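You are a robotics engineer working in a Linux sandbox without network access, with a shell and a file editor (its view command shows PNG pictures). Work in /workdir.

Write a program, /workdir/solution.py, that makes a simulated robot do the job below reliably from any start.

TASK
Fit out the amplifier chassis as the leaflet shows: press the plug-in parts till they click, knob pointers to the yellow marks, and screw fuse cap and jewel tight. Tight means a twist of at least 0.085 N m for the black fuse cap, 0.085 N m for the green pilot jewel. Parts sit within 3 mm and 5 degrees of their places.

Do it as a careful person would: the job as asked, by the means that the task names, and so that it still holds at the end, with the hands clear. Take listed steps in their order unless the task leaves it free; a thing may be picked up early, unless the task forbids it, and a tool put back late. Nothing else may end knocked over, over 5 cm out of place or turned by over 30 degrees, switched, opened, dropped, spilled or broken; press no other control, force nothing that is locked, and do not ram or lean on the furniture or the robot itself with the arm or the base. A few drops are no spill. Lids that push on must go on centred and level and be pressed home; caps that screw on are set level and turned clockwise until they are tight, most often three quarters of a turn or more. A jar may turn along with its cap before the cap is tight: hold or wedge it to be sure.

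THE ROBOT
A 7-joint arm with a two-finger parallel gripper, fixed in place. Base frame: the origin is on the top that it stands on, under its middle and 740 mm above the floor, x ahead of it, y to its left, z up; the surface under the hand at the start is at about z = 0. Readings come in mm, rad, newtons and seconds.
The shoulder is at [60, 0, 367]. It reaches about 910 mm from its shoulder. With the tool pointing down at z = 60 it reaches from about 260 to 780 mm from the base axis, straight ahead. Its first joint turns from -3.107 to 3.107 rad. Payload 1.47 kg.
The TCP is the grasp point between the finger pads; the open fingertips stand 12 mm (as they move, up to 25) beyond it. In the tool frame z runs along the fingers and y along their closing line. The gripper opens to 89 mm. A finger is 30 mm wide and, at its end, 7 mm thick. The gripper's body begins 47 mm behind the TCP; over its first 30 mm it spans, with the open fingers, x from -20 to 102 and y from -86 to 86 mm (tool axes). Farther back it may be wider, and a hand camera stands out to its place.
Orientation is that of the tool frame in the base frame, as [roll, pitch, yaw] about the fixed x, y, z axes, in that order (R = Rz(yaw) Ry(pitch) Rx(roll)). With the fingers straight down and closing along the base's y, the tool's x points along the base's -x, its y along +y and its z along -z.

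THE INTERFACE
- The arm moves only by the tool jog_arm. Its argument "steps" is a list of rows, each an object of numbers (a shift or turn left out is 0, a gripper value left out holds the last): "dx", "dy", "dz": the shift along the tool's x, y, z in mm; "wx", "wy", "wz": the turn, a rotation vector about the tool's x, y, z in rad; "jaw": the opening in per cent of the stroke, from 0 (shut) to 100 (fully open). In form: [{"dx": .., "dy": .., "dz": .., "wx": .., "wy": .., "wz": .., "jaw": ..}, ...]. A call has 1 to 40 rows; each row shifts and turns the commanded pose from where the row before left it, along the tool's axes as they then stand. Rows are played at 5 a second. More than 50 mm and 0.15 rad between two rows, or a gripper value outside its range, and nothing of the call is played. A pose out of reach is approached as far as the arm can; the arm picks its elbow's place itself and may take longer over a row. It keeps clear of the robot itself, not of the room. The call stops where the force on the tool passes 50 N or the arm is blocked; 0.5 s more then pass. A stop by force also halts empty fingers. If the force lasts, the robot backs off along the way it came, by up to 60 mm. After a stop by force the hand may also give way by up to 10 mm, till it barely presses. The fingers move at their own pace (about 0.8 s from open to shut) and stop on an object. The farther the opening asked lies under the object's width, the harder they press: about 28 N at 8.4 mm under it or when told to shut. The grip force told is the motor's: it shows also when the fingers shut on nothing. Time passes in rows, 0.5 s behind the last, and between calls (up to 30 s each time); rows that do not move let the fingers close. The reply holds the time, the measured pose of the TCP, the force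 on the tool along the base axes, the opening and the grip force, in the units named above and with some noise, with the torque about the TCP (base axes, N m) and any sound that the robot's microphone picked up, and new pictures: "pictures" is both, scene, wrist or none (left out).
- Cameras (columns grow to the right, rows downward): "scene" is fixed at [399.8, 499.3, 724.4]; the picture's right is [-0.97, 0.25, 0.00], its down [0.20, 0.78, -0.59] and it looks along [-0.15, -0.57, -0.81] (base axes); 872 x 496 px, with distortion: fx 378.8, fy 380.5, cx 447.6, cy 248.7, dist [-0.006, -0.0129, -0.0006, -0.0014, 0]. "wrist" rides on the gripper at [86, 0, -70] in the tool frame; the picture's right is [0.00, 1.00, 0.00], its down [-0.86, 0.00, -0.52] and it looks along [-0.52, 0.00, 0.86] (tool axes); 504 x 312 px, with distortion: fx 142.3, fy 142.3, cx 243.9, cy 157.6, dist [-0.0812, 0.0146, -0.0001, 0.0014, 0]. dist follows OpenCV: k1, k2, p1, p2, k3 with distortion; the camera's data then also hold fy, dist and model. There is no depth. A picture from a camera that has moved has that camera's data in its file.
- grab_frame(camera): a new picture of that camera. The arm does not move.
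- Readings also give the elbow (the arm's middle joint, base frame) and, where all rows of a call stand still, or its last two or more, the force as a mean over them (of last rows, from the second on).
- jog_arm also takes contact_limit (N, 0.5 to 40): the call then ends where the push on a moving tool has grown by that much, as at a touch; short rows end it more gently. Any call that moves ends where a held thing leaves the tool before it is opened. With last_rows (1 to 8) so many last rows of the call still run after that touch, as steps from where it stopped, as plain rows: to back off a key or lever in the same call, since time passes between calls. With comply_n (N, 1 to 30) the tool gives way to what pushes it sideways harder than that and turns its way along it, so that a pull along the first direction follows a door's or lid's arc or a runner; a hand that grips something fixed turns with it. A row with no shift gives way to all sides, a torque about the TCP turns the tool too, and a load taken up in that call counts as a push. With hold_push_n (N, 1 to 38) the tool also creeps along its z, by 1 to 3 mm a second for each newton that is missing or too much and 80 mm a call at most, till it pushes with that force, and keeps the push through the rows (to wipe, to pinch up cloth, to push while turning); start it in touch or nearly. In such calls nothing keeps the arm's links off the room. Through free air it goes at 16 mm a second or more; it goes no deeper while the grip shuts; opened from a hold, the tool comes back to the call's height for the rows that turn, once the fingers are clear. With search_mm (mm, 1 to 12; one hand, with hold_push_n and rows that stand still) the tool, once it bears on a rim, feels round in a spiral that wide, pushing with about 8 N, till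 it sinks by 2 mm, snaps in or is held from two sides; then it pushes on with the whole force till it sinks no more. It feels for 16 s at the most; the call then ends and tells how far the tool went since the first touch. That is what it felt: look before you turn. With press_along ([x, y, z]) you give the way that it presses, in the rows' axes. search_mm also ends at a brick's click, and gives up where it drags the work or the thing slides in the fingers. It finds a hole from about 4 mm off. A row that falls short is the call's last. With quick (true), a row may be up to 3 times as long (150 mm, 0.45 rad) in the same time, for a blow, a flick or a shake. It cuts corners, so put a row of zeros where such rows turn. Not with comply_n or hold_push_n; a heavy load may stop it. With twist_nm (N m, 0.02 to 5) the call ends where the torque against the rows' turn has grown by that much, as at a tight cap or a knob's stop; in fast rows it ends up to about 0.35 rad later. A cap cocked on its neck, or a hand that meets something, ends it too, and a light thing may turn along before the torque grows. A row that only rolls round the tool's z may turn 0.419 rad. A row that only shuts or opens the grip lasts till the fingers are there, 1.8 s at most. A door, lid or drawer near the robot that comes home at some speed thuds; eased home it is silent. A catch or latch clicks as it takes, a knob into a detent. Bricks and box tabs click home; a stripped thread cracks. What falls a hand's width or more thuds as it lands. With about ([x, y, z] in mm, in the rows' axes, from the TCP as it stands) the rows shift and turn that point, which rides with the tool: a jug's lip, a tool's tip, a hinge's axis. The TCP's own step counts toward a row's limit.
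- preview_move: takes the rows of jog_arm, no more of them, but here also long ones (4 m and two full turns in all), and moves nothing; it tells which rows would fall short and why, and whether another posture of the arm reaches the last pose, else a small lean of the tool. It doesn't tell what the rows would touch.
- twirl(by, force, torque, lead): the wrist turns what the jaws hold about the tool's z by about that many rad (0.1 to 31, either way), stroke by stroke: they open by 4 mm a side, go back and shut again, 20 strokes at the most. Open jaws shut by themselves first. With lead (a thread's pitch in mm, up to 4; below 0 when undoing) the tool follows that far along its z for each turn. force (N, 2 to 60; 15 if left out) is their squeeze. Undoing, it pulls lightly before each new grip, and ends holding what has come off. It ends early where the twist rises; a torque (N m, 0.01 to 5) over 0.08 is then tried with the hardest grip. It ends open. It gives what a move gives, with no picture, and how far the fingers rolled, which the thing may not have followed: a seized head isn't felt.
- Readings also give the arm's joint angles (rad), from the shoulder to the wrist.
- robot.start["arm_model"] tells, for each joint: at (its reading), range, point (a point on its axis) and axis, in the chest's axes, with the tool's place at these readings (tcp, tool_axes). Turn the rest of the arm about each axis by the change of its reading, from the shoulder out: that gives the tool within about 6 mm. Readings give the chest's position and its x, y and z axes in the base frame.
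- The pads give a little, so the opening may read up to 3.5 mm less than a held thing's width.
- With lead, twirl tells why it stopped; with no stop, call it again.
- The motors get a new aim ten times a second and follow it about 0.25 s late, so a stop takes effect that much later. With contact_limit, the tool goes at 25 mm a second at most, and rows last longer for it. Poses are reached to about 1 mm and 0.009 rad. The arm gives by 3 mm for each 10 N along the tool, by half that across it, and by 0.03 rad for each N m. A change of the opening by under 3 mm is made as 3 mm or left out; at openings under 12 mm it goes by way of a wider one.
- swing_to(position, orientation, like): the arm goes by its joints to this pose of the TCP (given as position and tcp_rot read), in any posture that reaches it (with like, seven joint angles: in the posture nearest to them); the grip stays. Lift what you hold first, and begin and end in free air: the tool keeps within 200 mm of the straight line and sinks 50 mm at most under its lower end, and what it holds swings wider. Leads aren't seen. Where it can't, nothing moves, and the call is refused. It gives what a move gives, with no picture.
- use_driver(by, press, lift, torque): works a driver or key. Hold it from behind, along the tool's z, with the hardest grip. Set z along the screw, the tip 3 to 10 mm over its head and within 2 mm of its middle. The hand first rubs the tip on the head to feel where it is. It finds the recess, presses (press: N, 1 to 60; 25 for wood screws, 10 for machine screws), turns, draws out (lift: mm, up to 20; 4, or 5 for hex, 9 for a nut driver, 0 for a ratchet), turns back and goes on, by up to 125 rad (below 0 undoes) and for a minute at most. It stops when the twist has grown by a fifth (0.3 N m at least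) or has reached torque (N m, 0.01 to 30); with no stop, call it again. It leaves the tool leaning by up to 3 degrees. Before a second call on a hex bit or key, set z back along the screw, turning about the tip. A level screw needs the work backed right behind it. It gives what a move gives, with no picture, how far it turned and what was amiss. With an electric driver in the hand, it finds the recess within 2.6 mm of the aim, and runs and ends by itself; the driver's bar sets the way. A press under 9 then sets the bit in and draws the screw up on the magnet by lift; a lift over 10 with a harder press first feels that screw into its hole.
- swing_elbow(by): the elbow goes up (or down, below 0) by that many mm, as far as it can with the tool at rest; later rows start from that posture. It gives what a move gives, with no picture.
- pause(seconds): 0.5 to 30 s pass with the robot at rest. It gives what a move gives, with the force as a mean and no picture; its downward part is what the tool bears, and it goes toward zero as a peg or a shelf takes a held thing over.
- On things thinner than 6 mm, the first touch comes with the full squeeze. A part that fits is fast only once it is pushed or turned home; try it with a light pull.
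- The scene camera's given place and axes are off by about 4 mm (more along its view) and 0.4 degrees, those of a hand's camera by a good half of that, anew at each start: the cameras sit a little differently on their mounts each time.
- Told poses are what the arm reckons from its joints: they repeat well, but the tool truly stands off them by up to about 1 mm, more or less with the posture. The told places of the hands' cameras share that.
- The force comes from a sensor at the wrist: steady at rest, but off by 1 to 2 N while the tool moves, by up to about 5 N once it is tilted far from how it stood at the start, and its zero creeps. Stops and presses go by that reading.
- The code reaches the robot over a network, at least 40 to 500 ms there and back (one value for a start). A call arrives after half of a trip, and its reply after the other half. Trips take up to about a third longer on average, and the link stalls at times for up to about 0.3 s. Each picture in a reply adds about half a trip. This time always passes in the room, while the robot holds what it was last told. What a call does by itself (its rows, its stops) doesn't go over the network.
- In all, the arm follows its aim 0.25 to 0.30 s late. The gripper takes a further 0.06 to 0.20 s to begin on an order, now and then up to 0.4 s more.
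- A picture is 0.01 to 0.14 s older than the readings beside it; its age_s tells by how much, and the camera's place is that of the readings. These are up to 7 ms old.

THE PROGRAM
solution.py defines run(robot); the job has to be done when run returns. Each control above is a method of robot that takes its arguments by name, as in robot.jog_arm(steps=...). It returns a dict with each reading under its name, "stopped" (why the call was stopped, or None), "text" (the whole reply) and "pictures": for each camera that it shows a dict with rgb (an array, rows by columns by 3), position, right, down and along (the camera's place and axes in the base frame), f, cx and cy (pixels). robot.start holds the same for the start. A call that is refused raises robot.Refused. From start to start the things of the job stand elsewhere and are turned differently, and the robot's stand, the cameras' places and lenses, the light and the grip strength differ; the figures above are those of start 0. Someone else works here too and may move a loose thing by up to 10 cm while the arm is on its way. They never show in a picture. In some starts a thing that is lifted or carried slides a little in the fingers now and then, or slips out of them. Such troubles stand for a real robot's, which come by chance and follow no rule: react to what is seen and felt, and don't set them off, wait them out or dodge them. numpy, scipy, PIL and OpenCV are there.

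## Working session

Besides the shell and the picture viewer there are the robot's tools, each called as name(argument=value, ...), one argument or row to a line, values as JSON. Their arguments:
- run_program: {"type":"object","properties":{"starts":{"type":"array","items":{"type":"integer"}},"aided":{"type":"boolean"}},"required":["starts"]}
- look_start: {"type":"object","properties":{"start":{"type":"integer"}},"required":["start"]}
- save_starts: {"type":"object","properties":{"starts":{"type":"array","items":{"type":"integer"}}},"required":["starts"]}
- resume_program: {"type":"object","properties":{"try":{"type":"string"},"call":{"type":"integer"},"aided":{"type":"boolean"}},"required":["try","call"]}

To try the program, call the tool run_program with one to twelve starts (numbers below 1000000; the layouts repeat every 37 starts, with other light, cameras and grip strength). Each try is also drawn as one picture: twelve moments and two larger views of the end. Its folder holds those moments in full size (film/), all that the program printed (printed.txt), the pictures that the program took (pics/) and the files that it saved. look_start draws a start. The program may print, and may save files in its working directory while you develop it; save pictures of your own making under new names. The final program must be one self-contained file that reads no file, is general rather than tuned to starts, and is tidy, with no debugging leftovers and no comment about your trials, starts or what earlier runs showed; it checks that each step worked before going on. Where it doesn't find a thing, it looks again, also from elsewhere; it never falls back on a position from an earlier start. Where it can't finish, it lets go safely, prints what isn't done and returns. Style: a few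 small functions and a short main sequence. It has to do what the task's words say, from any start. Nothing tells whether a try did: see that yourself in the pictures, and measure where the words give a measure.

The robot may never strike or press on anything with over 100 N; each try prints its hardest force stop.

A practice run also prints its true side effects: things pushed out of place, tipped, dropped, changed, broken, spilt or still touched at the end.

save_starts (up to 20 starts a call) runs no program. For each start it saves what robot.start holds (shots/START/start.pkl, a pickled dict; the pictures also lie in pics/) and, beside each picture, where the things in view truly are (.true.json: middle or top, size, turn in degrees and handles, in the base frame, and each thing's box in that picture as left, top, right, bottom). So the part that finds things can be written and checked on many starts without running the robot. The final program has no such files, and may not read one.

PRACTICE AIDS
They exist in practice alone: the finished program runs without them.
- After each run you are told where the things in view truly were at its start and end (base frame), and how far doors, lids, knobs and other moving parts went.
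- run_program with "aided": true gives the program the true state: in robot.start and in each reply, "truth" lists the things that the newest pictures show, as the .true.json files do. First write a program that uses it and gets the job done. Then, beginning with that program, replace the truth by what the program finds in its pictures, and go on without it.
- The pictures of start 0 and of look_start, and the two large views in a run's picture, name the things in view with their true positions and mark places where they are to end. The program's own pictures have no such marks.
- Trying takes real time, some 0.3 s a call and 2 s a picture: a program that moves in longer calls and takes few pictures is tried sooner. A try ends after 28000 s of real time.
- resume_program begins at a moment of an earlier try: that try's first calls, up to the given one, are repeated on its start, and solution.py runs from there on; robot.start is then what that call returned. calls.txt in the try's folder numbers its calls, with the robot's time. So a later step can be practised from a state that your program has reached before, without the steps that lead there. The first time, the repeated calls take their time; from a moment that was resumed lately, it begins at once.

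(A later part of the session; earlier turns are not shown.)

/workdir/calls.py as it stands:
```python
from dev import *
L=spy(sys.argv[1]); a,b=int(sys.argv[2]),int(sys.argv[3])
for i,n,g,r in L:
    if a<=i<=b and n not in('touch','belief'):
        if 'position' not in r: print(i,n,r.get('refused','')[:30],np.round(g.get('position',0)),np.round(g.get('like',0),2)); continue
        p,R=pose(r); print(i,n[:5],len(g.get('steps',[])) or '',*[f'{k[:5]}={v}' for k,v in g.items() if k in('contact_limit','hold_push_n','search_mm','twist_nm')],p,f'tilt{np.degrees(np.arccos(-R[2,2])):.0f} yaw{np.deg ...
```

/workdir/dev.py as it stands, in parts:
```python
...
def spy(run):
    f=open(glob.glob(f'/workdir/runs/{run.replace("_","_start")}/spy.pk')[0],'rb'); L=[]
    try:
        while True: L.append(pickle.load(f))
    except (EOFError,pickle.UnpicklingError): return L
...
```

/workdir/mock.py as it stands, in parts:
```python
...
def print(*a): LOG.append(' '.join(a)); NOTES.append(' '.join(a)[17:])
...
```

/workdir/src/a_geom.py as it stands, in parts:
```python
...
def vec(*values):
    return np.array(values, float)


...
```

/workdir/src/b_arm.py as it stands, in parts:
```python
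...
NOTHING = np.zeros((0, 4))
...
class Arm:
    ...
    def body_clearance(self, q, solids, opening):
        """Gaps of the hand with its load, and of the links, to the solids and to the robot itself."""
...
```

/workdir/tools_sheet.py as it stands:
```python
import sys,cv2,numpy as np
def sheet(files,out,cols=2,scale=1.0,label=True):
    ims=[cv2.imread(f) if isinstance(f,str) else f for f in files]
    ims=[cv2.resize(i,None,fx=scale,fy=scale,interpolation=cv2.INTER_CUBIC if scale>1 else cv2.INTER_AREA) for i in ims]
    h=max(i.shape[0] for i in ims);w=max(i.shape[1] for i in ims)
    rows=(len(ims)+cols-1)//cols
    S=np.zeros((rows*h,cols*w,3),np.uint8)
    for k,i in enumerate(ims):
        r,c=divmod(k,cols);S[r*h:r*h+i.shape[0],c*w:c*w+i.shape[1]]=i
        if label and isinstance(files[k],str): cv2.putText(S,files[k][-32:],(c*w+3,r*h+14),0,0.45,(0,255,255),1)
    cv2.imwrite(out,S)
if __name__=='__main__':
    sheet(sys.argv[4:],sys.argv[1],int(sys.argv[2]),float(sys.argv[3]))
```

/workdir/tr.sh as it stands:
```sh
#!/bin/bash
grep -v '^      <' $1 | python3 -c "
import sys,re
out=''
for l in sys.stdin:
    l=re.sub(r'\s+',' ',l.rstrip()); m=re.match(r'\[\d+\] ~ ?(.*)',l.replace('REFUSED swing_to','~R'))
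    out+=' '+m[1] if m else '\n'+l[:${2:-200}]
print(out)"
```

```bash
cd /workdir; ./tr.sh runs/034_start88/trace.txt 130 | sed -n '/fit .pilot/,/fit .jewel/p' | cut -c1-420; grep -h "<pilot bulb\|<fuse \[" runs/034_start88/trace.txt | grep '^   '; echo;  ./tr.sh runs/034_start96/trace.txt 130 | sed -n '/fit .fuse (/,/fit .jewel/p' | cut -c1-300;  grep -h "<pilot bulb\|<fuse \[" runs/034_start96/trace.txt | grep '^   '; echo; ./tr.sh runs/034_start97/trace.txt 170 | sed -n '/fit .preamp valve (-45/,/fit .link/p' | cut -c1-300
```

```text
[891] fit [pilot bulb (85, -70)]
[897] !! examine the pilot bulb is not where it was seen
[948] survey [352.939, -26.306, 3.93] [0.93, 0.94, 0.42] 5
[958] examine <pilot bulb [ 83.1 -194.4 18. ] up s0.14 v1.9>
[958] take <pilot bulb [ 83.1 -194.4 18. ] up s0.14 v1.9> (lean -0 w10.7 o23 s0.0 h16 r3.2) [ 83.1 -194.4 46.9] tilt0 insert sh0.2 T11.2 search 3 [-1.1 -3. 0.1] -0.3/9 -0.4/17 -1.2/25 press T2.0 1.7/8 1.6/17 1.3/22 0.8/31 0.5/40 0.5/44
[995] !! press the pilot bulb doesn't go home
[1001] !! examine the pilot bulb is not where it was seen retreat SHORT
[1056] survey [352.642, -26.26, 3.931] [0.94, 0.93, 0.37] 5
[1105] survey [352.784, -26.258, 3.931] [0.93, 0.94, 0.39] 5
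[1105] !! fetch no pilot bulb is to be seen
[1155] survey [352.552, -26.558, 3.932] [0.94, 0.94, 0.43] 5
[1155] !! fetch no pilot bulb is to be seen
[1155] fit [jewel (85, -70)]
      <fuse [ 121.9 -153.8   21. ] up s0.13 v0.6> 
      <pilot bulb [  82.1 -194.4   18. ] up s0.17 v2.0> 
      <pilot bulb [  82.4 -193.8   18. ] up s0.16 v2.1> 

[830] fit [fuse (152, -70)]
[837] !! examine the fuse is not where it was seen
[889] survey [264.543, 226.263, 4.727] [0.89, 0.94, 0.39] 6
[900] examine <fuse [198.6 -21.7 21. ] up s0.16 v0.7>
[900] take <fuse [198.6 -21.7 21. ] up s0.16 v0.7> (lean -7 w6.4 o18 s0.0 h24 r1.9) [201.6 -21.9 53. ] tilt7 insert sh0.0 T0.4 T0.3 in? w2.9 w3.8 SIDE1 press T0.6 0.4/8 0.2/17
[930] fit [fuse cap (152, -70)]
[937] examine <fuse cap [ 339.7 -107.1 28.3] [0.91, 0.42, 0.0] s0.31 v1.1>
[937] take <fuse cap [ 339.7 -107.1 28.3] [0.91, 0.42, 0.0] s0.31 v1.1> (lean 75 w20.6 o33 s-2.5 h17 r2.0) [ 347.9 -103.3 49.9] ti
[947] put <fuse cap [ 421.9 -271.5 14. ] up s1.00 v0.0> (lean 75 w20.6 o33 s-2.5 h17 r2.0) [ 404.4 -281.6 26.9] tilt68 T1.8
[961] examine <fuse cap [ 422.5 -270.1 14. ] up s0.54 v1.7>
[961] take <fuse cap [ 422.5 -270.1 14. ] up s0.54 v1.7> (lean -0 w20.6 o33 s0.0 h12 r1.4) [ 422.5 -270.1 37. ] tilt0 insert R R R sh0.8 T8.4 rim? w3.5 w0.7 SIDE1 T3.4 in? w4.0 w3.9 SIDE1 screw sh0.2 stroke-2.00 tilt0 F2 F8 F10 F7 F7 F8 F7 F9 F7 F2 STOP tighten 4 7 6 3 4 1 3 6 7 6 9 12 8 9 13 10 16 
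[1077] fit [pilot bulb (85, -70)]
[1084] !! examine the pilot bulb is not where it was seen
[1135] survey [264.335, 226.432, 4.727] [0.88, 0.94, 0.37] 4
[1142] !! examine the pilot bulb is not where it was seen
[1195] survey [264.415, 226.288, 4.727] [0.87, 0.94, 0.44] 5
[1202] !! examine the pilot bulb is not where it was seen retreat
[1258] survey [264.387, 226.49, 4.727] [0.88, 0.95, 0.33] 5
[1267] !! examine the pilot bulb is not where it was seen
[1317] survey [264.347, 226.411, 4.728] [0.88, 0.94, 0.38] 4
[1326] !! examine the pilot bulb is not where it was seen
[1326] fit [jewel (85, -70)]
      <fuse [198.2 -22.2  21. ] up s0.01 v0.5> 
      <pilot bulb [197.8 -80.   18. ] up s0.09 v1.8> 
      <fuse [198.2 -22.4  21. ] up s0.14 v0.4> 
      <pilot bulb [104.8 475.1  10.1] [0.85, -0.07, 0.52] s0.28 v1.1> 
      <pilot bulb [198.  -80.2  18. ] up s0.08 v1.8> 
      <pilot bulb [103.  474.4  12. ] up s0.05 v1.4> 
      <pilot bulb [197.9 -80.   18. ] up s0.06 v1.9> 
      <pilot bulb [198.1 -79.9  18. ] up s0.03 v2.0> 
      <pilot bulb [198.  -80.2  18. ] up s0.07 v1.9> 
      <pilot bulb [198.  -80.2  18. ] up s0.14 v1.5> 

[404] fit [preamp valve (-45, -2)]
[410] !! examine the preamp valve is not where it was seen retreat
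[457] survey [268.792, 179.646, 4.716] [0.88, 0.94, 0.41] 12
[470] examine <preamp valve [331.3 252.4 94.5] up s0.23 v0.6>
[470] make_room <preamp valve [331.3 252.4 94.5] up s0.23 v0.6>
[470] !! make_room the hand can't get at the preamp valve
[483] !! examine the preamp valve is not where it was seen
[531] survey [268.737, 179.502, 4.717] [0.87, 0.93, 0.34] 12 R
[551] !! examine the preamp valve is not where it was seen
[596] survey [268.78, 179.52, 4.717] [0.88, 0.95, 0.4] 11
[603] examine <preamp valve [329.6 387.8 10.5] [-0.96, 0.29, 0.0] s0.09 v1.3>
[603] take <preamp valve [329.6 387.8 10.5] [-0.96, 0.29, 0.0] s0.09 v1.3> (lean 90 w58.6 o73 send h0 r2.1) [330.7 387.3 25.4] tilt0
[612] put <preamp valve [ 77.6 418.6 10.5] [-0.87, -0.5, 0.0] s1.00 v0.0> (lean 90 w58.6 o73 send h0 r2.1) [ 77.6 418.6 25.4] tilt0 T0.7
[624] examine <preamp valve [ 76.7 417. 10.5] [-0.89, -0.46, 0.0] s0.71 v1.8>
[624] take <preamp valve [ 76.7 417. 10.5] [-0.89, -0.46, 0.0] s0.71 v1.8> (lean 47 w21.0 o33 s2.5 h20 r1.4) [ 70. 413.5 31.3] tilt43
[636] put <preamp valve [ 76.6 618.6 29.5] up s1.00 v0.0> (lean 47 w21.0 o33 s2.5 h20 r1.4) [ 76.6 597.8 37. ] tilt47 T3.9
[652] examine <preamp valve [ 76.1 615.9 29.5] up s0.60 v2.0>
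[652] take <preamp valve [ 76.1 615.9 29.5] up s0.60 v2.0> (lean -0 w21.0 o33 s0.0 h24 r0.7) [ 76.1 615.9 49. ] tilt0 insert sh0.5 T7.8 search 3 [ 2. -1.5 0.6] w4.2 w3.7 SIDE1 -0.9/5 -2.2/8 -3.3/13 snap -6.0/11
[679] fit [screening can (-155, -2)]
[685] examine <screening can [380.8 489. 50. ] up s0.58 v2.2>
[685] take <screening can [380.8 489. 50. ] up s0.58 v2.2> (lean -0 w28.8 o41 s0.0 h40 r1.4) [380.8 489. 82.7] tilt0 insert sh0.8 T2.5 -0.1/8 press T2.2 1.9/7 1.8/13 1.6/20 1.4/27 snap 0.4/30
[718] fit [screening can (-100, -2)]
[724] examine <screening can [381.7 432.3 50. ] up s0.44 v2.0>
[724] take <screening can [381.7 432.3 50. ] up s0.44 v2.0> (lean -0 w28.8 o41 s0.0 h40 r1.4) [381.7 432.3 82.7] tilt0 insert sh0.3 T54.9 search 3 [-1.2 0.2 -1.2] press T2.2 1.9/5 1.6/13 1.4/19 snap 0.7/22
[757] fit [screening can (-45, -2)]
[763] examine <screening can [450.2 525.2 14.4] [-0.32, -0.95, 0.0] s0.63 v2.1>
[763] take <screening can [450.2 525.2 14.4] [-0.32, -0.95, 0.0] s0.63 v2.1> (lean 54 w28.8 o35 s2.5 h42 r2.7) [442.2 501.7 36.9] tilt36
[772] ## stopped in row 7: the held thing left the tool; the commanded pose is now the measured one [443. 500.2 75.8]
[772] !! take the arm stopped in row 7: the held thing left the tool; the commanded pose is now the measured one retreat
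[827] survey [268.787, 179.746, 4.719] [0.89, 0.95, 0.41] 9
[834] examine <screening can [454.3 531.2 14.4] [-0.41, -0.91, 0.0] s0.61 v2.0>
[834] take <screening can [454.3 531.2 14.4] [-0.41, -0.91, 0.0] s0.61 v2.0> (lean -47 w28.8 o35 s0.0 h42 r1.8) [442.4 506. 32.5] tilt43
[844] put <screening can [ 77.7 358.6 32. ] up s1.00 v0.0> (lean -47 w28.8 o35 s0.0 h42 r1.8) [ 86.7 374.2 59.2] tilt47 T1.9
[857] examine <screening can [ 80.3 358.7 32. ] up s0.52 v1.9>
[857] take <screening can [ 80.3 358.7 32. ] up s0.52 v1.9> (lean -0 w28.8 o41 s0.0 h40 r1.4) [ 80.3 358.7 64.7] tilt0 insert sh0.1 T7.0 search 3 [-1.6 2.2 0.1] 0.1/6 0.0/8 press T2.3 2.1/6 1.8/14 1.7/19 snap 0.7/23
[891] fit [link plug (152, -10)]
```

```bash
cd /workdir; export OMP_NUM_THREADS=1 OPENBLAS_NUM_THREADS=1; python3 calls.py 034_87 1428 1445 | cut -c1-160; for r in runs/031_start* runs/034_start*; do ./tr.sh $r/trace.txt 32 | grep "take <pilot" | sed 's/.*insert//; s/R //g; s/search 3 \[[^]]*\]/S/g; s/w[0-9.]* //g' | sed "s/^/${r: -2} /"; done | cut -c1-200; ./tr.sh runs/034_start92/trace.txt 150 | grep -B3 -A3 '!!' | cut -c1-260
```

```text
1428 jog_a 2 [175.3 174.6 127.4] tilt0 yaw-30 F [0.4, 0.0, -0.3] op 39.5  
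1429 jog_a 11 conta=5 [175.4 174.7  85.3] tilt0 yaw-30 F [0.6, -0.4, -0.2] op 39.5  
1430 grab_frame  0 0
1431 jog_a 2 [175.6 174.6  85.5] tilt0 yaw-30 F [0.3, 0.2, -0.2] op 39.5  
1432 jog_a 1 [175.5 174.7  85.5] tilt0 yaw-30 F [0.7, 0.4, 0.1] op 21.6  
1433 jog_a 7 twist=0.12 [175.1 173.8  85.6] tilt0 yaw0 F [1.0, -0.9, 0.0] op 21.6  
1434 jog_a 1 [175.1 173.9  85.6] tilt0 yaw0 F [0.9, -0.3, -0.1] op 39.5  
1435 grab_frame  0 0
1436 jog_a 2 [174.8 173.5 100.5] tilt0 yaw0 F [0.7, -0.3, -0.3] op 39.5  
1437 grab_frame  0 0
1438 jog_a 2 [176.5 175.   85.3] tilt0 yaw0 F [0.4, 0.2, -0.1] op 39.5  
1439 jog_a 1 [176.5 173.4  85.1] tilt0 yaw0 F [1.8, -2.1, 0.5] op 21.6  snap
1440 jog_a 3 twist=0.12 [176.2 173.4  85. ] tilt0 yaw1 F [0.9, -1.1, 0.7] op 21.6 stopped in row 2: the torque grew by the amount asked; the c 
1441 jog_a 1 [176.2 173.5  85. ] tilt0 yaw1 F [0.3, -0.2, -0.2] op 39.5  
1442 grab_frame  0 0
1443 jog_a 2 [175.8 173.1 100. ] tilt0 yaw1 F [0.5, 0.2, -0.2] op 39.5  
1444 grab_frame  0 0
1445 jog_a 2 [176.1 174.9  85.5] tilt0 yaw1 F [0.7, -0.3, 0.0] op 39.5  
74  sh0.3 T10.9 S -0.5/5 -0.8/14 -1.2/18 -1.4/24 press T2.1 1.8/7 1.6/15 snap 0.5/19
75  sh1.2 T10.4 S -0.2/6 -0.5/12 -0.7/20 -0.8/24 -1.4/26 press T3.3 3.0/6 2.4/13 2.3/17 1.7/22(d2.1) 1.5/27(d2.0) 1.4/34(d1.8) 1.3/41(d1.9) snap 1.3/48
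76  sh0.0 T1.5 -0.2/9 -0.6/18 -0.7/24 -0.8/29 press T2.1 1.9/7 1.6/16 1.5/21 1.3/29 snap 0.4/35
77  sh0.5 T11.8 S snap
78  sh1.0 T11.6 S -0.2/7 -0.4/17 snap -1.8/20
79  sh0.5 T2.7 -0.2/10 -0.3/19 -0.4/25 press T2.0 1.7/7 1.6/12 1.5/20 snap 0.6/25
81  sh0.5 T9.6 S -0.3/8 -0.4/13 snap -1.3/20
82  sh0.0 T7.1 S snap
83  sh0.5 T10.5 S -0.4/11 snap -1.4/16
84  sh0.3 T10.4 S -0.4/8 -0.8/16 -1.1/23 snap -2.0/26
85  sh0.2 T6.7 -1.8/0 -3.9/0 -4.4/4 -4.6/12 -4.7/18 -4.8/24 -4.8/24 -5.7/25 press T2.2 1.9/7 1.7/15 1.2/24 snap 0.5/28
86  sh0.0 T11.3 S -0.3/10 snap -1.0/17
87  sh0.0 T10.9 rim? SIDE0 T9.7 S in? SIDE1 -0.3/7 -0.5/14 snap -1.5/18
88  sh0.2 T11.2 S -0.3/9 -0.4/17 -1.2/25 press T2.0 1.7/8 1.6/17 1.3/22 0.8/31 0.5/40 0.5/44
89  sh0.0 T10.8 S -0.2/10 snap -1.3/17
90  sh0.0 T2.1 T2.1 in? SIDE1 -0.1/6 -0.2/15 -0.3/20 -1.0/25 press T2.0 1.7/6 1.5/13 1.5/20 1.3/28 snap 0.3/32
91  sh0.0 T1.7 -0.2/6 -0.3/14 snap -1.4/17
92  sh0.0 T11.4 S -0.1/6 0.0/14 -0.1/21 -0.2/24 press T2.6 2.2/7 2.0/13(d1.6) 1.9/17 1.8/24 1.6/30 snap 0.6/34
93  sh0.0 T8.3 rim? SIDE1 T2.1 in? SIDE1 -0.1/10 snap -1.2/15
94  sh0.0 T11.2 S snap
95  sh0.3 T2.0 -0.2/7 -0.4/13 snap -1.5/17
97  sh0.0 T9.4 S -0.2/10 -0.4/21 snap -1.6/24
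[992] fit [knob (-155, -70)]
[1000] examine <knob [257.6 447.2 27.5] up s0.57 v1.9>
[1000] take <knob [257.6 447.2 27.5] up s0.57 v1.9> (lean -0 w22.5 o40 s0.0 h6 r1.1) [257.6 447.2 49. ] tilt0
[1007] !! take the fingers didn't get the knob
[1015] examine <knob [116.9 369.5 9.5] up s0.64 v1.9>
[1015] take <knob [116.9 369.5 9.5] up s0.64 v1.9> (lean -0 w22.5 o40 s0.0 h6 r1.1) [116.9 369.5 31. ] tilt0 insert ptr46.0 R R sh0.4 T13.6 search 3 [ 0.9 -1.1 -11.7] align sh0.7 stroke2.00 tilt0 ptr-153.9 F8 ptr-37.7 F3 ptr1.1 ptr1.2 press T2.1 2.0/5 1.7/14 1
[1075] fit [knob (-100, -70)]
--
[1143] examine <knob [218.8 366. 27.5] up s0.66 v2.2>
[1143] take <knob [218.8 366. 27.5] up s0.66 v2.2> (lean -0 w22.5 o40 s0.0 h6 r1.1) [218.8 366. 49. ] tilt0 insert ptr-6.0 R R R
[1158] ## thud the held thing left the tool; the commanded pose is now the measured one [374.5 344. 392.2]
[1158] !! come_to_socket the arm the held thing left the tool; the commanded pose is now the measured one
[1211] survey [256.902, 79.458, 4.666] [0.94, 0.94, 0.38] 1
[1218] examine <knob [358.4 280.4 9.5] up s0.47 v1.4>
[1218] take <knob [358.4 280.4 9.5] up s0.47 v1.4> (lean -0 w22.5 o40 s-5.0 h6 r1.7) [358.7 285.4 31. ] tilt0 insert ptr-87.6 R R sh0.4 T14.6 search 3 [ 0.7 0.8 -3.8] align sh0.6 stroke2.00 tilt0 ptr-58.3 F3 ptr4.5 ptr5.0 F3 ptr2.4 ptr0.8 F3 ptr1.6 ptr2.4 F3 p
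```

```bash
cd /workdir; export OMP_NUM_THREADS=1 OPENBLAS_NUM_THREADS=1; ./tr.sh runs/034_start90/trace.txt 150 | sed -n '/fit .rectifier/,/fit .capacitor/p' | cut -c1-260; python3 - <<'E'
from dev import *
L=[x for x in spy('034_90') if 'wall' in x[3]]
d=[(b[3]['wall']-a[3]['wall'],b[0],b[1],b[3].get('why','')) for a,b in zip(L,L[1:])]
print([(round(x[0]),)+x[1:3] for x in sorted(d)[::-1][:25]])
E
grep -c REFUSED runs/034_start*/trace.txt | tr '\n' ' '; grep -c retreat runs/034_start*/trace.txt | tr '\n' ' '; grep -c SHORT runs/034_start*/trace.txt | tr '\n' ' '
```

```text
[126] fit [rectifier valve (64, 65)]
[132] examine <rectifier valve [ 419.1 -273.3 18.6] [-0.98, 0.19, 0.07] s0.53 v1.9>
[132] take <rectifier valve [ 419.1 -273.3 18.6] [-0.98, 0.19, 0.07] s0.53 v1.9> (lean -54 w37.3 o49 s2.5 h57 r1.0) [ 398.9 -269.5 37.1] tilt32
[141] ## stopped in row 8: the held thing left the tool; the commanded pose is now the measured one [ 398.6 -269.6 75.9]
[141] !! take the arm stopped in row 8: the held thing left the tool; the commanded pose is now the measured one R retreat retreat retreat retreat SHORT retreat SHORT SHORT R
[201] survey [269.835, 180.785, 4.71] [0.91, 0.86, 0.43] 18
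[208] examine <rectifier valve [ 419. -273.8 18.6] [-0.98, 0.18, 0.07] s0.53 v1.4>
[208] take <rectifier valve [ 419. -273.8 18.6] [-0.98, 0.18, 0.07] s0.53 v1.4> (lean 47 w32.0 o49 s-2.5 h27 r0.8) [ 426.2 -275.1 33.6] tilt39
[220] examine <rectifier valve [ 415.2 -273.5 18.6] [-0.98, 0.16, 0.07] s0.54 v1.7>
[220] !! take the rectifier valve has moved
[227] examine <rectifier valve [ 419. -273.6 18.6] [-0.98, 0.18, 0.07] s0.48 v1.5>
[227] take <rectifier valve [ 419. -273.6 18.6] [-0.98, 0.18, 0.07] s0.48 v1.5> (lean -54 w37.3 o49 s2.5 h57 r1.0) [ 398.7 -269.9 37.1] tilt32
[237] put <rectifier valve [ 178.6 -319. 49.5] up s1.00 v0.0> (lean -54 w37.3 o49 s2.5 h57 r1.0) [ 193.4 -327.5 71.3] tilt54 R R T0.1
[254] examine <rectifier valve [ 179.8 -316.2 49.5] up s0.67 v2.3>
[254] take <rectifier valve [ 179.8 -316.2 49.5] up s0.67 v2.3> (lean -0 w37.3 o49 s0.0 h54 r1.1) [ 179.8 -316.2 78.1] tilt0 insert sh0.8 T8.8 rim? w3.7 w3.5 SIDE1 T9.1 search 3 [ 1. 1.8 -4.4] in? w3.7 w3.4 SIDE1 -0.1/8 -0.5/16 snap -4.1/12(d1.5)
[285] fit [capacitor (22, -4)]
[(559, 174, 'swing_to'), (98, 48, 'jog_arm'), (44, 160, 'swing_to'), (40, 1588, 'jog_arm'), (37, 112, 'jog_arm'), (36, 1461, 'jog_arm'), (36, 274, 'jog_arm'), (36, 450, 'jog_arm'), (33, 73, 'jog_arm'), (29, 164, 'swing_to'), (26, 1175, 'jog_arm'), (25, 469, 'jog_arm'), (25, 1355, 'jog_arm'), (23, 1185, 'jog_arm'), (23, 1205, 'jog_arm'), (22, 905, 'jog_arm'), (22, 1345, 'jog_arm'), (22, 1365, 'jog_arm'), (21, 1180, 'jog_arm'), (21, 202, 'jog_arm'), (21, 1210, 'jog_arm'), (20, 1200, 'jog_arm'), (20, 1195, 'jog_arm'), (20, 1190, 'jog_arm'), (20, 1160, 'jog_arm')]
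runs/034_start86/trace.txt:15 runs/034_start87/trace.txt:26 runs/034_start88/trace.txt:8 runs/034_start89/trace.txt:14 runs/034_start90/trace.txt:35 runs/034_start91/trace.txt:11 runs/034_start92/trace.txt:38 runs/034_start93/trace.txt:22 runs/034_start94/trace.txt:12 runs/034_start95/trace.txt:10 runs/034_start96/trace.txt:15 runs/034_start97/trace.txt:9 runs/034_start86/trace.txt:1 runs/034_start87/trace.txt:2 runs/034_start88/trace.txt:1 runs/034_start89/trace.txt:2 runs/034_start90/trace.txt:9 runs/034_start91/trace.txt:1 runs/034_start92/trace.txt:1 runs/034_start93/trace.txt:0 runs/034_start94/trace.txt:1 runs/034_start95/trace.txt:2 runs/034_start96/trace.txt:2 runs/034_start97/trace.txt:3 runs/034_start86/trace.txt:0 runs/034_start87/trace.txt:42 runs/034_start88/trace.txt:1 runs/034_start89/trace.txt:0 runs/034_start90/trace.txt:3 runs/034_start91/trace.txt:0 runs/034_start92/trace.txt:19 runs/034_start93/trace.txt:0 runs/034_start94/trace.txt:0 runs/034_start95/trace.txt:0 runs/034_start96/trace.txt:0 runs/034_start97/trace.txt:0 
```

```bash
cd /workdir; export OMP_NUM_THREADS=1 OPENBLAS_NUM_THREADS=1; python3 calls.py 034_90 141 180 | cut -c1-190 | grep -v grab; ./tr.sh runs/034_start87/trace.txt 40 | grep SHORT | cut -c1-400;  ./tr.sh runs/034_start92/trace.txt 40 | grep SHORT | cut -c1-400
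```

```text
141 jog_a 9 [ 398.6 -269.6   75.9] tilt32 yaw-11 F [-1.0, 0.3, -0.9] op 0.0 stopped in row 8: the held thing left the tool; the commande 
142 jog_a 3 [ 398.6 -269.6   75.8] tilt32 yaw-11 F [-0.3, 0.2, -0.7] op 0.0  
143 jog_a 2 [ 398.6 -269.4   79. ] tilt32 yaw-11 F [-0.6, -0.1, -0.8] op 0.0  
144 jog_a 7 [ 398.8 -269.   235.3] tilt32 yaw-11 F [-0.5, 0.4, -0.6] op 0.0  
145 jog_a 1 [ 399. -269.  235.] tilt32 yaw-11 F [-0.5, 0.4, -0.5] op 88.8  
146 swing  [ -87.7 -197.3  538.8] tilt39 yaw-168 F [-0.1, 0.2, -0.6] op 88.8   [-2.2  -1.26 -0.12  2.51  0.12  1.25  0.53] 
147 swing_to it found no way there; nothing [ 68. 123. 679.] [-2.38 -1.53 -0.33  1.64  0.09  2.12  0.68]
148 swing  [-38.7 -47.5 662.2] tilt48 yaw180 F [0.0, 0.1, -0.1] op 88.8   [-2.4  -1.38 -0.24  2.07  0.18  1.7   0.52] [-2.29 -1.39 -0.23  2.07  0.11  1.69  0.61]
149 swing  [ 67.9 122.9 679.1] tilt57 yaw168 F [-0.1, 0.2, -0.4] op 88.8   [-2.4  -1.53 -0.35  1.64  0.1   2.12  0.66] 
150 swing  [  7.6 316.7 380.7] tilt72 yaw171 F [-0.7, 0.4, -0.5] op 88.8   [-2.19 -1.61 -1.28  1.39 -0.23  2.68  0.99] 
151 swing  [-224.8  234.1  289.3] tilt28 yaw69 F [-0.4, 0.2, -0.2] op 88.8   [-2.41 -0.55 -1.46  2.18 -0.15  1.32  1.33] 
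152 swing  [213.6 356.7 164.3] tilt32 yaw-21 F [-0.8, 0.5, -0.7] op 88.8   [-2.51 -0.44 -2.38  2.12 -0.64  1.28  2.24] 
154 swing  [181.6 552.8 291.8] tilt19 yaw-47 F [-0.4, -0.1, -0.5] op 88.8   [-2.47 -0.26 -2.49  1.96  0.14  0.77  2.02] 
155 swing  [295.2 519.5 302.8] tilt39 yaw-140 F [-0.6, 0.2, -0.4] op 88.8   [-2.48 -0.38 -2.35  1.85  2.12 -0.58  1.34] 
156 swing  [279.  279.4 189.9] tilt11 yaw-150 F [-0.7, 0.2, -0.2] op 88.8   [-2.6  -0.45 -2.51  2.02  2.62 -0.94  0.97] 
158 jog_a 4 conta=10 [279.3 279.3 250.3] tilt11 yaw-150 F [-0.3, 0.3, -0.9] op 88.8  
159 jog_a 3 [279.7 279.1 340.4] tilt11 yaw-150 F [-0.4, 0.2, -0.5] op 88.8  
160 swing  [202.5 197.1 200.8] tilt30 yaw-119 F [-0.4, 0.5, -0.9] op 88.8   [-2.62 -0.24 -2.05  2.57  2.32 -0.97  1.24] 
162 jog_a 4 conta=10 [202.3 198.1 261.2] tilt30 yaw-120 F [-0.8, -0.1, -0.9] op 88.8  
163 jog_a 4 [254.2 268.1 339.3] tilt30 yaw-120 F [-0.5, 0.1, -0.9] op 88.8  
164 swing  [212.6 159.3 197.2] tilt29 yaw30 F [-0.4, 0.5, -0.7] op 88.8   [-2.46 -0.24 -2.46  2.47  2.55 -0.98 -1.84] 
166 jog_a 4 conta=10 [211.7 159.  258.1] tilt29 yaw30 F [-0.3, 0.4, -0.5] op 88.8  
167 jog_a 5 [288.  238.5 339.5] tilt29 yaw30 F [-0.4, 0.1, -0.7] op 88.8  
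168 swing  [340.1 125.  198.4] tilt24 yaw55 F [-0.6, 0.0, -0.4] op 88.8   [-2.85 -0.35 -2.58  2.23  2.49 -0.98 -2.82] 
170 jog_a 4 conta=10 [340.3 125.3 258.8] tilt24 yaw55 F [-0.7, 0.5, -0.6] op 88.8  
171 jog_a 3 [352.9 132.4 306.9] tilt24 yaw55 F [-0.4, 0.4, -0.9] op 88.8  
172 jog_a 4 conta=10 [353.4 133.1 312.7] tilt24 yaw54 F [-0.3, 0.1, -0.6] op 88.8  
173 jog_a 1 [355.4 135.8 321.2] tilt25 yaw54 F [-0.9, 0.1, -0.9] op 88.8  
174 swing  [316.8 -31.6 534. ] tilt76 yaw60 F [-0.9, 0.0, -0.6] op 88.8   [-2.84  1.26 -2.95  2.66  2.38 -0.69 -2.76] [-2.95  1.28 -2.95  2.64  2.52 -0.63 -2.92]
175 swing_to it found no way there; nothing [207. -13. 552.] [-2.05  1.69 -2.95  2.57  2.44 -1.19 -2.16]
176 swing  [254.7  -2.1 557.9] tilt79 yaw46 F [-0.5, 0.3, -0.2] op 88.8   [-2.33  1.46 -2.93  2.64  2.32 -1.01 -2.34] [-2.45  1.47 -2.95  2.62  2.41 -0.94 -2.46]
177 swing  [206.1 -12.5 553. ] tilt79 yaw-36 F [-0.8, 0.2, -0.8] op 88.8   [-1.93  1.67 -2.91  2.59  2.37 -1.26 -2.06] [-2.05  1.69 -2.95  2.57  2.44 -1.19 -2.16]
178 swing  [-118.9   20.4  492.5] tilt81 yaw27 F [-0.4, 0.7, -0.6] op 88.8   [-0.55  1.06 -2.03  2.51  2.59 -1.2  -0.48] [-0.76  1.4  -2.14  2.46  2.88 -1.06 -0.92]
179 swing  [  51.5 -304.4  243.2] tilt23 yaw131 F [-0.6, 0.1, -0.8] op 88.8   [-0.22  0.02 -0.97  2.38  2.6  -0.8   0.04] 
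180 swing  [317.1 -90.2 190.2] tilt22 yaw154 F [-0.5, -0.2, -0.7] op 88.8   [ 0.62  0.11 -0.5   2.49  2.6  -0.68  1.06] 
[947] take <jewel [ 196.1 -235.7 32.5] u insert sh0.2 T3.5 T3.5 in? w4.0 w4.0 SIDE1 screw sh1.2 stroke-0.70 tilt14 SHORT F2 SHORT F2 SHORT F3 SHORT F2 SHORT F1 SHORT F3 SHORT F1 SHORT F3 SHORT F2 SHORT F1 SHORT F1 SHORT F2 SHORT F3 SHORT F1 SHORT F2 SHORT F1 SHORT F1 SHORT F4 SHORT F1 SHORT F2 SHORT F2 SHORT F1 SHORT F4 SHORT F3 SHORT F3 SHORT F4 SHORT F1 SHORT F1 SHORT F0 SHORT F3 SHORT F2 SHORT 
[835] take <jewel [ 195.7 -284.8 32.5] u insert R R R sh0.4 T4.7 screw sh0.3 stroke-1.20 tilt22 SHORT F3 SHORT F7 SHORT F4 SHORT F6 SHORT F5 SHORT F6 SHORT F4 SHORT F3 SHORT F5 SHORT F2 SHORT F3 SHORT F6 SHORT F3 SHORT F5 SHORT F4 SHORT F2 SHORT F2 SHORT F2 SHORT F3 F1 STOP tighten 9 8 10 9 6 9 12 12 9 9 9 8 9 15 10 27 T2.0
```

```bash
cd /workdir; export OMP_NUM_THREADS=1 OPENBLAS_NUM_THREADS=1; python3 calls.py 034_87 968 990 | cut -c1-150;  python3 - <<'E'
from dev import *
for run,a,b in ('034_87',970,985),('034_92',858,875):
  for n,name,g,r in spy(run):
    if a<n<b and name=='jog_arm' and 'twist_nm' in g:
        q=vec(*r['joint angles']); print(n,q,r['stopped'],r['position'])
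        from pl1 import arm
        arm.load=NOTHING; print(arm.body_clearance(q[None],[],24.), arm.limits[1])
E
grep "out of reach" -h runs/034_start87/*.txt | head -3 | cut -c1-300; tail -9 v/mock1.log
```

```text
968 jog_a 8 [183.9  46.8 132.9] tilt14 yaw30 F [-0.3, 0.8, -0.7] op 36.4  
969 jog_a 5 [228.   64.7 236. ] tilt14 yaw30 F [-0.5, 0.5, -0.5] op 36.4  
970 jog_a 1 [227.9  64.6 235.9] tilt14 yaw30 F [-0.2, 0.5, -0.3] op 36.4  
971 swing  [230.3  58.1 234.7] tilt14 yaw-15 F [-0.5, 1.2, -0.2] op 36.4   [ 1.8  -0.75 -1.22  2.58  2.59 -1.1  -1.82] 
972 jog_a 5 [182.   41.7 131.3] tilt14 yaw-15 F [-0.2, 1.1, -0.2] op 36.4  
973 grab_frame  0 0
974 jog_a 2 [182.6  43.3 131.6] tilt14 yaw-15 F [-0.2, 0.7, 0.1] op 36.4  
975 jog_a 11 conta=5 [182.4  42.9  87.9] tilt14 yaw-15 F [-0.3, 1.0, -0.4] op 36.4  
976 jog_a 2 [183.2  43.7  88.8] tilt14 yaw-15 F [-0.1, 0.8, -0.4] op 36.4  
977 jog_a 1 [182.9  42.3  89. ] tilt14 yaw-15 F [-0.2, -2.0, -0.3] op 23.2  
978 jog_a 9 twist=0.07 hold_=4 [181.9  40.5  88.8] tilt14 yaw-41 F [0.7, -2.4, 4.6] op 23.2  
979 jog_a 1 [181.9  40.4  88.8] tilt14 yaw-41 F [0.4, 0.7, -0.2] op 36.4  
980 jog_a 4 [182.5  44.9  88.5] tilt14 yaw-15 F [0.1, 1.0, 0.0] op 36.4  
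981 jog_a 2 [182.7  42.6  88.3] tilt14 yaw-15 F [-0.1, 0.8, 0.1] op 36.4  
982 jog_a 1 [182.7  42.3  88.3] tilt14 yaw-15 F [-0.1, -0.6, 0.0] op 24.9  
983 jog_a 9 twist=0.07 hold_=4 [181.9  40.2  88.2] tilt14 yaw-41 F [2.0, -0.8, 4.0] op 24.9  
984 jog_a 1 [181.9  40.2  88.1] tilt14 yaw-41 F [0.0, 0.7, -0.4] op 36.7  
985 jog_a 4 [182.8  42.5  87.5] tilt14 yaw-15 F [0.1, 1.1, 0.1] op 36.7  
986 jog_a 2 [182.3  43.6  89.3] tilt14 yaw-15 F [-0.1, 1.1, -0.3] op 36.7  
987 jog_a 1 [181.6  42.6  88.8] tilt14 yaw-15 F [-0.4, -1.8, 0.3] op 24.1  
988 jog_a 9 twist=0.07 hold_=4 [181.2  41.1  88.7] tilt14 yaw-41 F [0.4, -2.6, 4.5] op 23.2  
989 jog_a 1 [181.3  41.1  88.7] tilt14 yaw-41 F [0.3, 0.7, 0.0] op 36.4  
990 jog_a 4 [181.8  43.9  87.7] tilt14 yaw-15 F [-0.2, 0.5, -0.2] op 36.4  
978 [ 2.02 -0.52 -1.77  2.87  2.33 -0.44 -1.39] None [181.9, 40.5, 88.8]
(array([40.]), array([25.24])) [3.05 2.06 3.05 3.16 3.05 3.11 3.05]
983 [ 1.99 -0.54 -1.74  2.88  2.29 -0.44 -1.35] None [181.9, 40.2, 88.2]
(array([40.]), array([24.63])) [3.05 2.06 3.05 3.16 3.05 3.11 3.05]
868 [ 1.5  -0.67 -1.87  2.79  2.42 -0.52 -1.56] None [186.4, -8.0, 92.2]
(array([40.]), array([28.73])) [3.05 2.06 3.05 3.16 3.05 3.11 3.05]
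873 [ 1.48 -0.7  -1.84  2.81  2.36 -0.54 -1.49] None [186.1, -8.2, 91.9]
(array([40.]), array([29.2])) [3.05 2.06 3.05 3.16 3.05 3.11 3.05]
19 82s calls 764 {'routes': 143, 'troute': 13, 'legs': 240, 'rad': 323, 'takes': 27} 
20 97s calls 736 {'routes': 140, 'troute': 25, 'legs': 223, 'rad': 298, 'takes': 26, 'noroute': 1, 'retreat': 1} 
21 104s calls 825 {'routes': 156, 'troute': 29, 'legs': 260, 'rad': 373, 'takes': 30, 'noroute': 1, 'retreat': 1} 
22 111s calls 885 {'routes': 167, 'troute': 21, 'legs': 283, 'rad': 398, 'takes': 33} 
23 122s calls 821 {'routes': 156, 'troute': 27, 'legs': 256, 'rad': 347, 'takes': 30, 'noroute': 1, 'retreat': 1} 
24 172s calls 709 {'routes': 132, 'troute': 28, 'legs': 222, 'rad': 293, 'takes': 24, 'noroute': 1, 'retreat': 1} 
25 95s calls 724 {'routes': 136, 'troute': 26, 'legs': 224, 'rad': 308, 'takes': 25, 'noroute': 1, 'retreat': 1} 
26 137s calls 826 {'routes': 157, 'troute': 40, 'legs': 259, 'rad': 351, 'takes': 30, 'noroute': 2, 'retreat': 2} 
27 108s calls 811 {'routes': 155, 'troute': 14, 'legs': 248, 'rad': 363, 'takes': 30} 
```

```bash
cd /workdir; tail -3 v/c48b.log; tail -12 v/mock1.log; ps aux | grep -E "net2|mock" | grep -v grep; wc -l src/*.py; cat cfg_full.py; cat mk.sh
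```

```text
90000 6427 0.216 0.0 [0 0 0 0 0 0 0 0 0 0 0 0 0 0 0 0]
96000 6825 0.211 0.0 [0 0 0 0 0 0 0 0 0 0 0 0 0 0 0 0]
102000 7210 0.203 0.0 [0 0 0 0 0 0 0 0 0 0 0 0 0 0 0 0]
19 82s calls 764 {'routes': 143, 'troute': 13, 'legs': 240, 'rad': 323, 'takes': 27} 
20 97s calls 736 {'routes': 140, 'troute': 25, 'legs': 223, 'rad': 298, 'takes': 26, 'noroute': 1, 'retreat': 1} 
21 104s calls 825 {'routes': 156, 'troute': 29, 'legs': 260, 'rad': 373, 'takes': 30, 'noroute': 1, 'retreat': 1} 
22 111s calls 885 {'routes': 167, 'troute': 21, 'legs': 283, 'rad': 398, 'takes': 33} 
23 122s calls 821 {'routes': 156, 'troute': 27, 'legs': 256, 'rad': 347, 'takes': 30, 'noroute': 1, 'retreat': 1} 
24 172s calls 709 {'routes': 132, 'troute': 28, 'legs': 222, 'rad': 293, 'takes': 24, 'noroute': 1, 'retreat': 1} 
25 95s calls 724 {'routes': 136, 'troute': 26, 'legs': 224, 'rad': 308, 'takes': 25, 'noroute': 1, 'retreat': 1} 
26 137s calls 826 {'routes': 157, 'troute': 40, 'legs': 259, 'rad': 351, 'takes': 30, 'noroute': 2, 'retreat': 2} 
27 108s calls 811 {'routes': 155, 'troute': 14, 'legs': 248, 'rad': 363, 'takes': 30} 
28 99s calls 766 {'routes': 144, 'troute': 28, 'legs': 240, 'rad': 348, 'takes': 27, 'noroute': 1, 'retreat': 1} 
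29 95s calls 745 {'routes': 139, 'troute': 16, 'legs': 234, 'rad': 322, 'takes': 26} 
30 84s calls 815 {'routes': 157, 'troute': 14, 'legs': 251, 'rad': 355, 'takes': 30} 
   156 src/a_geom.py
   282 src/b_arm.py
   112 src/c_view.py
    83 src/d_chassis.py
    78 src/e_parts.py
   103 src/f_bench.py
   147 src/g_sight.py
   221 src/h_plan.py
   168 src/i_shop.py
   375 src/j_job.py
   327 src/z_weights.py
  2052 total
_MINUTES=85
def _setup(job):
    fit=job.fit
    job.fit=lambda seat: fit(seat) or True
ATTEMPTS=5
#!/bin/bash
cd /workdir; cat src/[a-z]_*.py "$@" > solution.py; python3 -m py_compile solution.py
```

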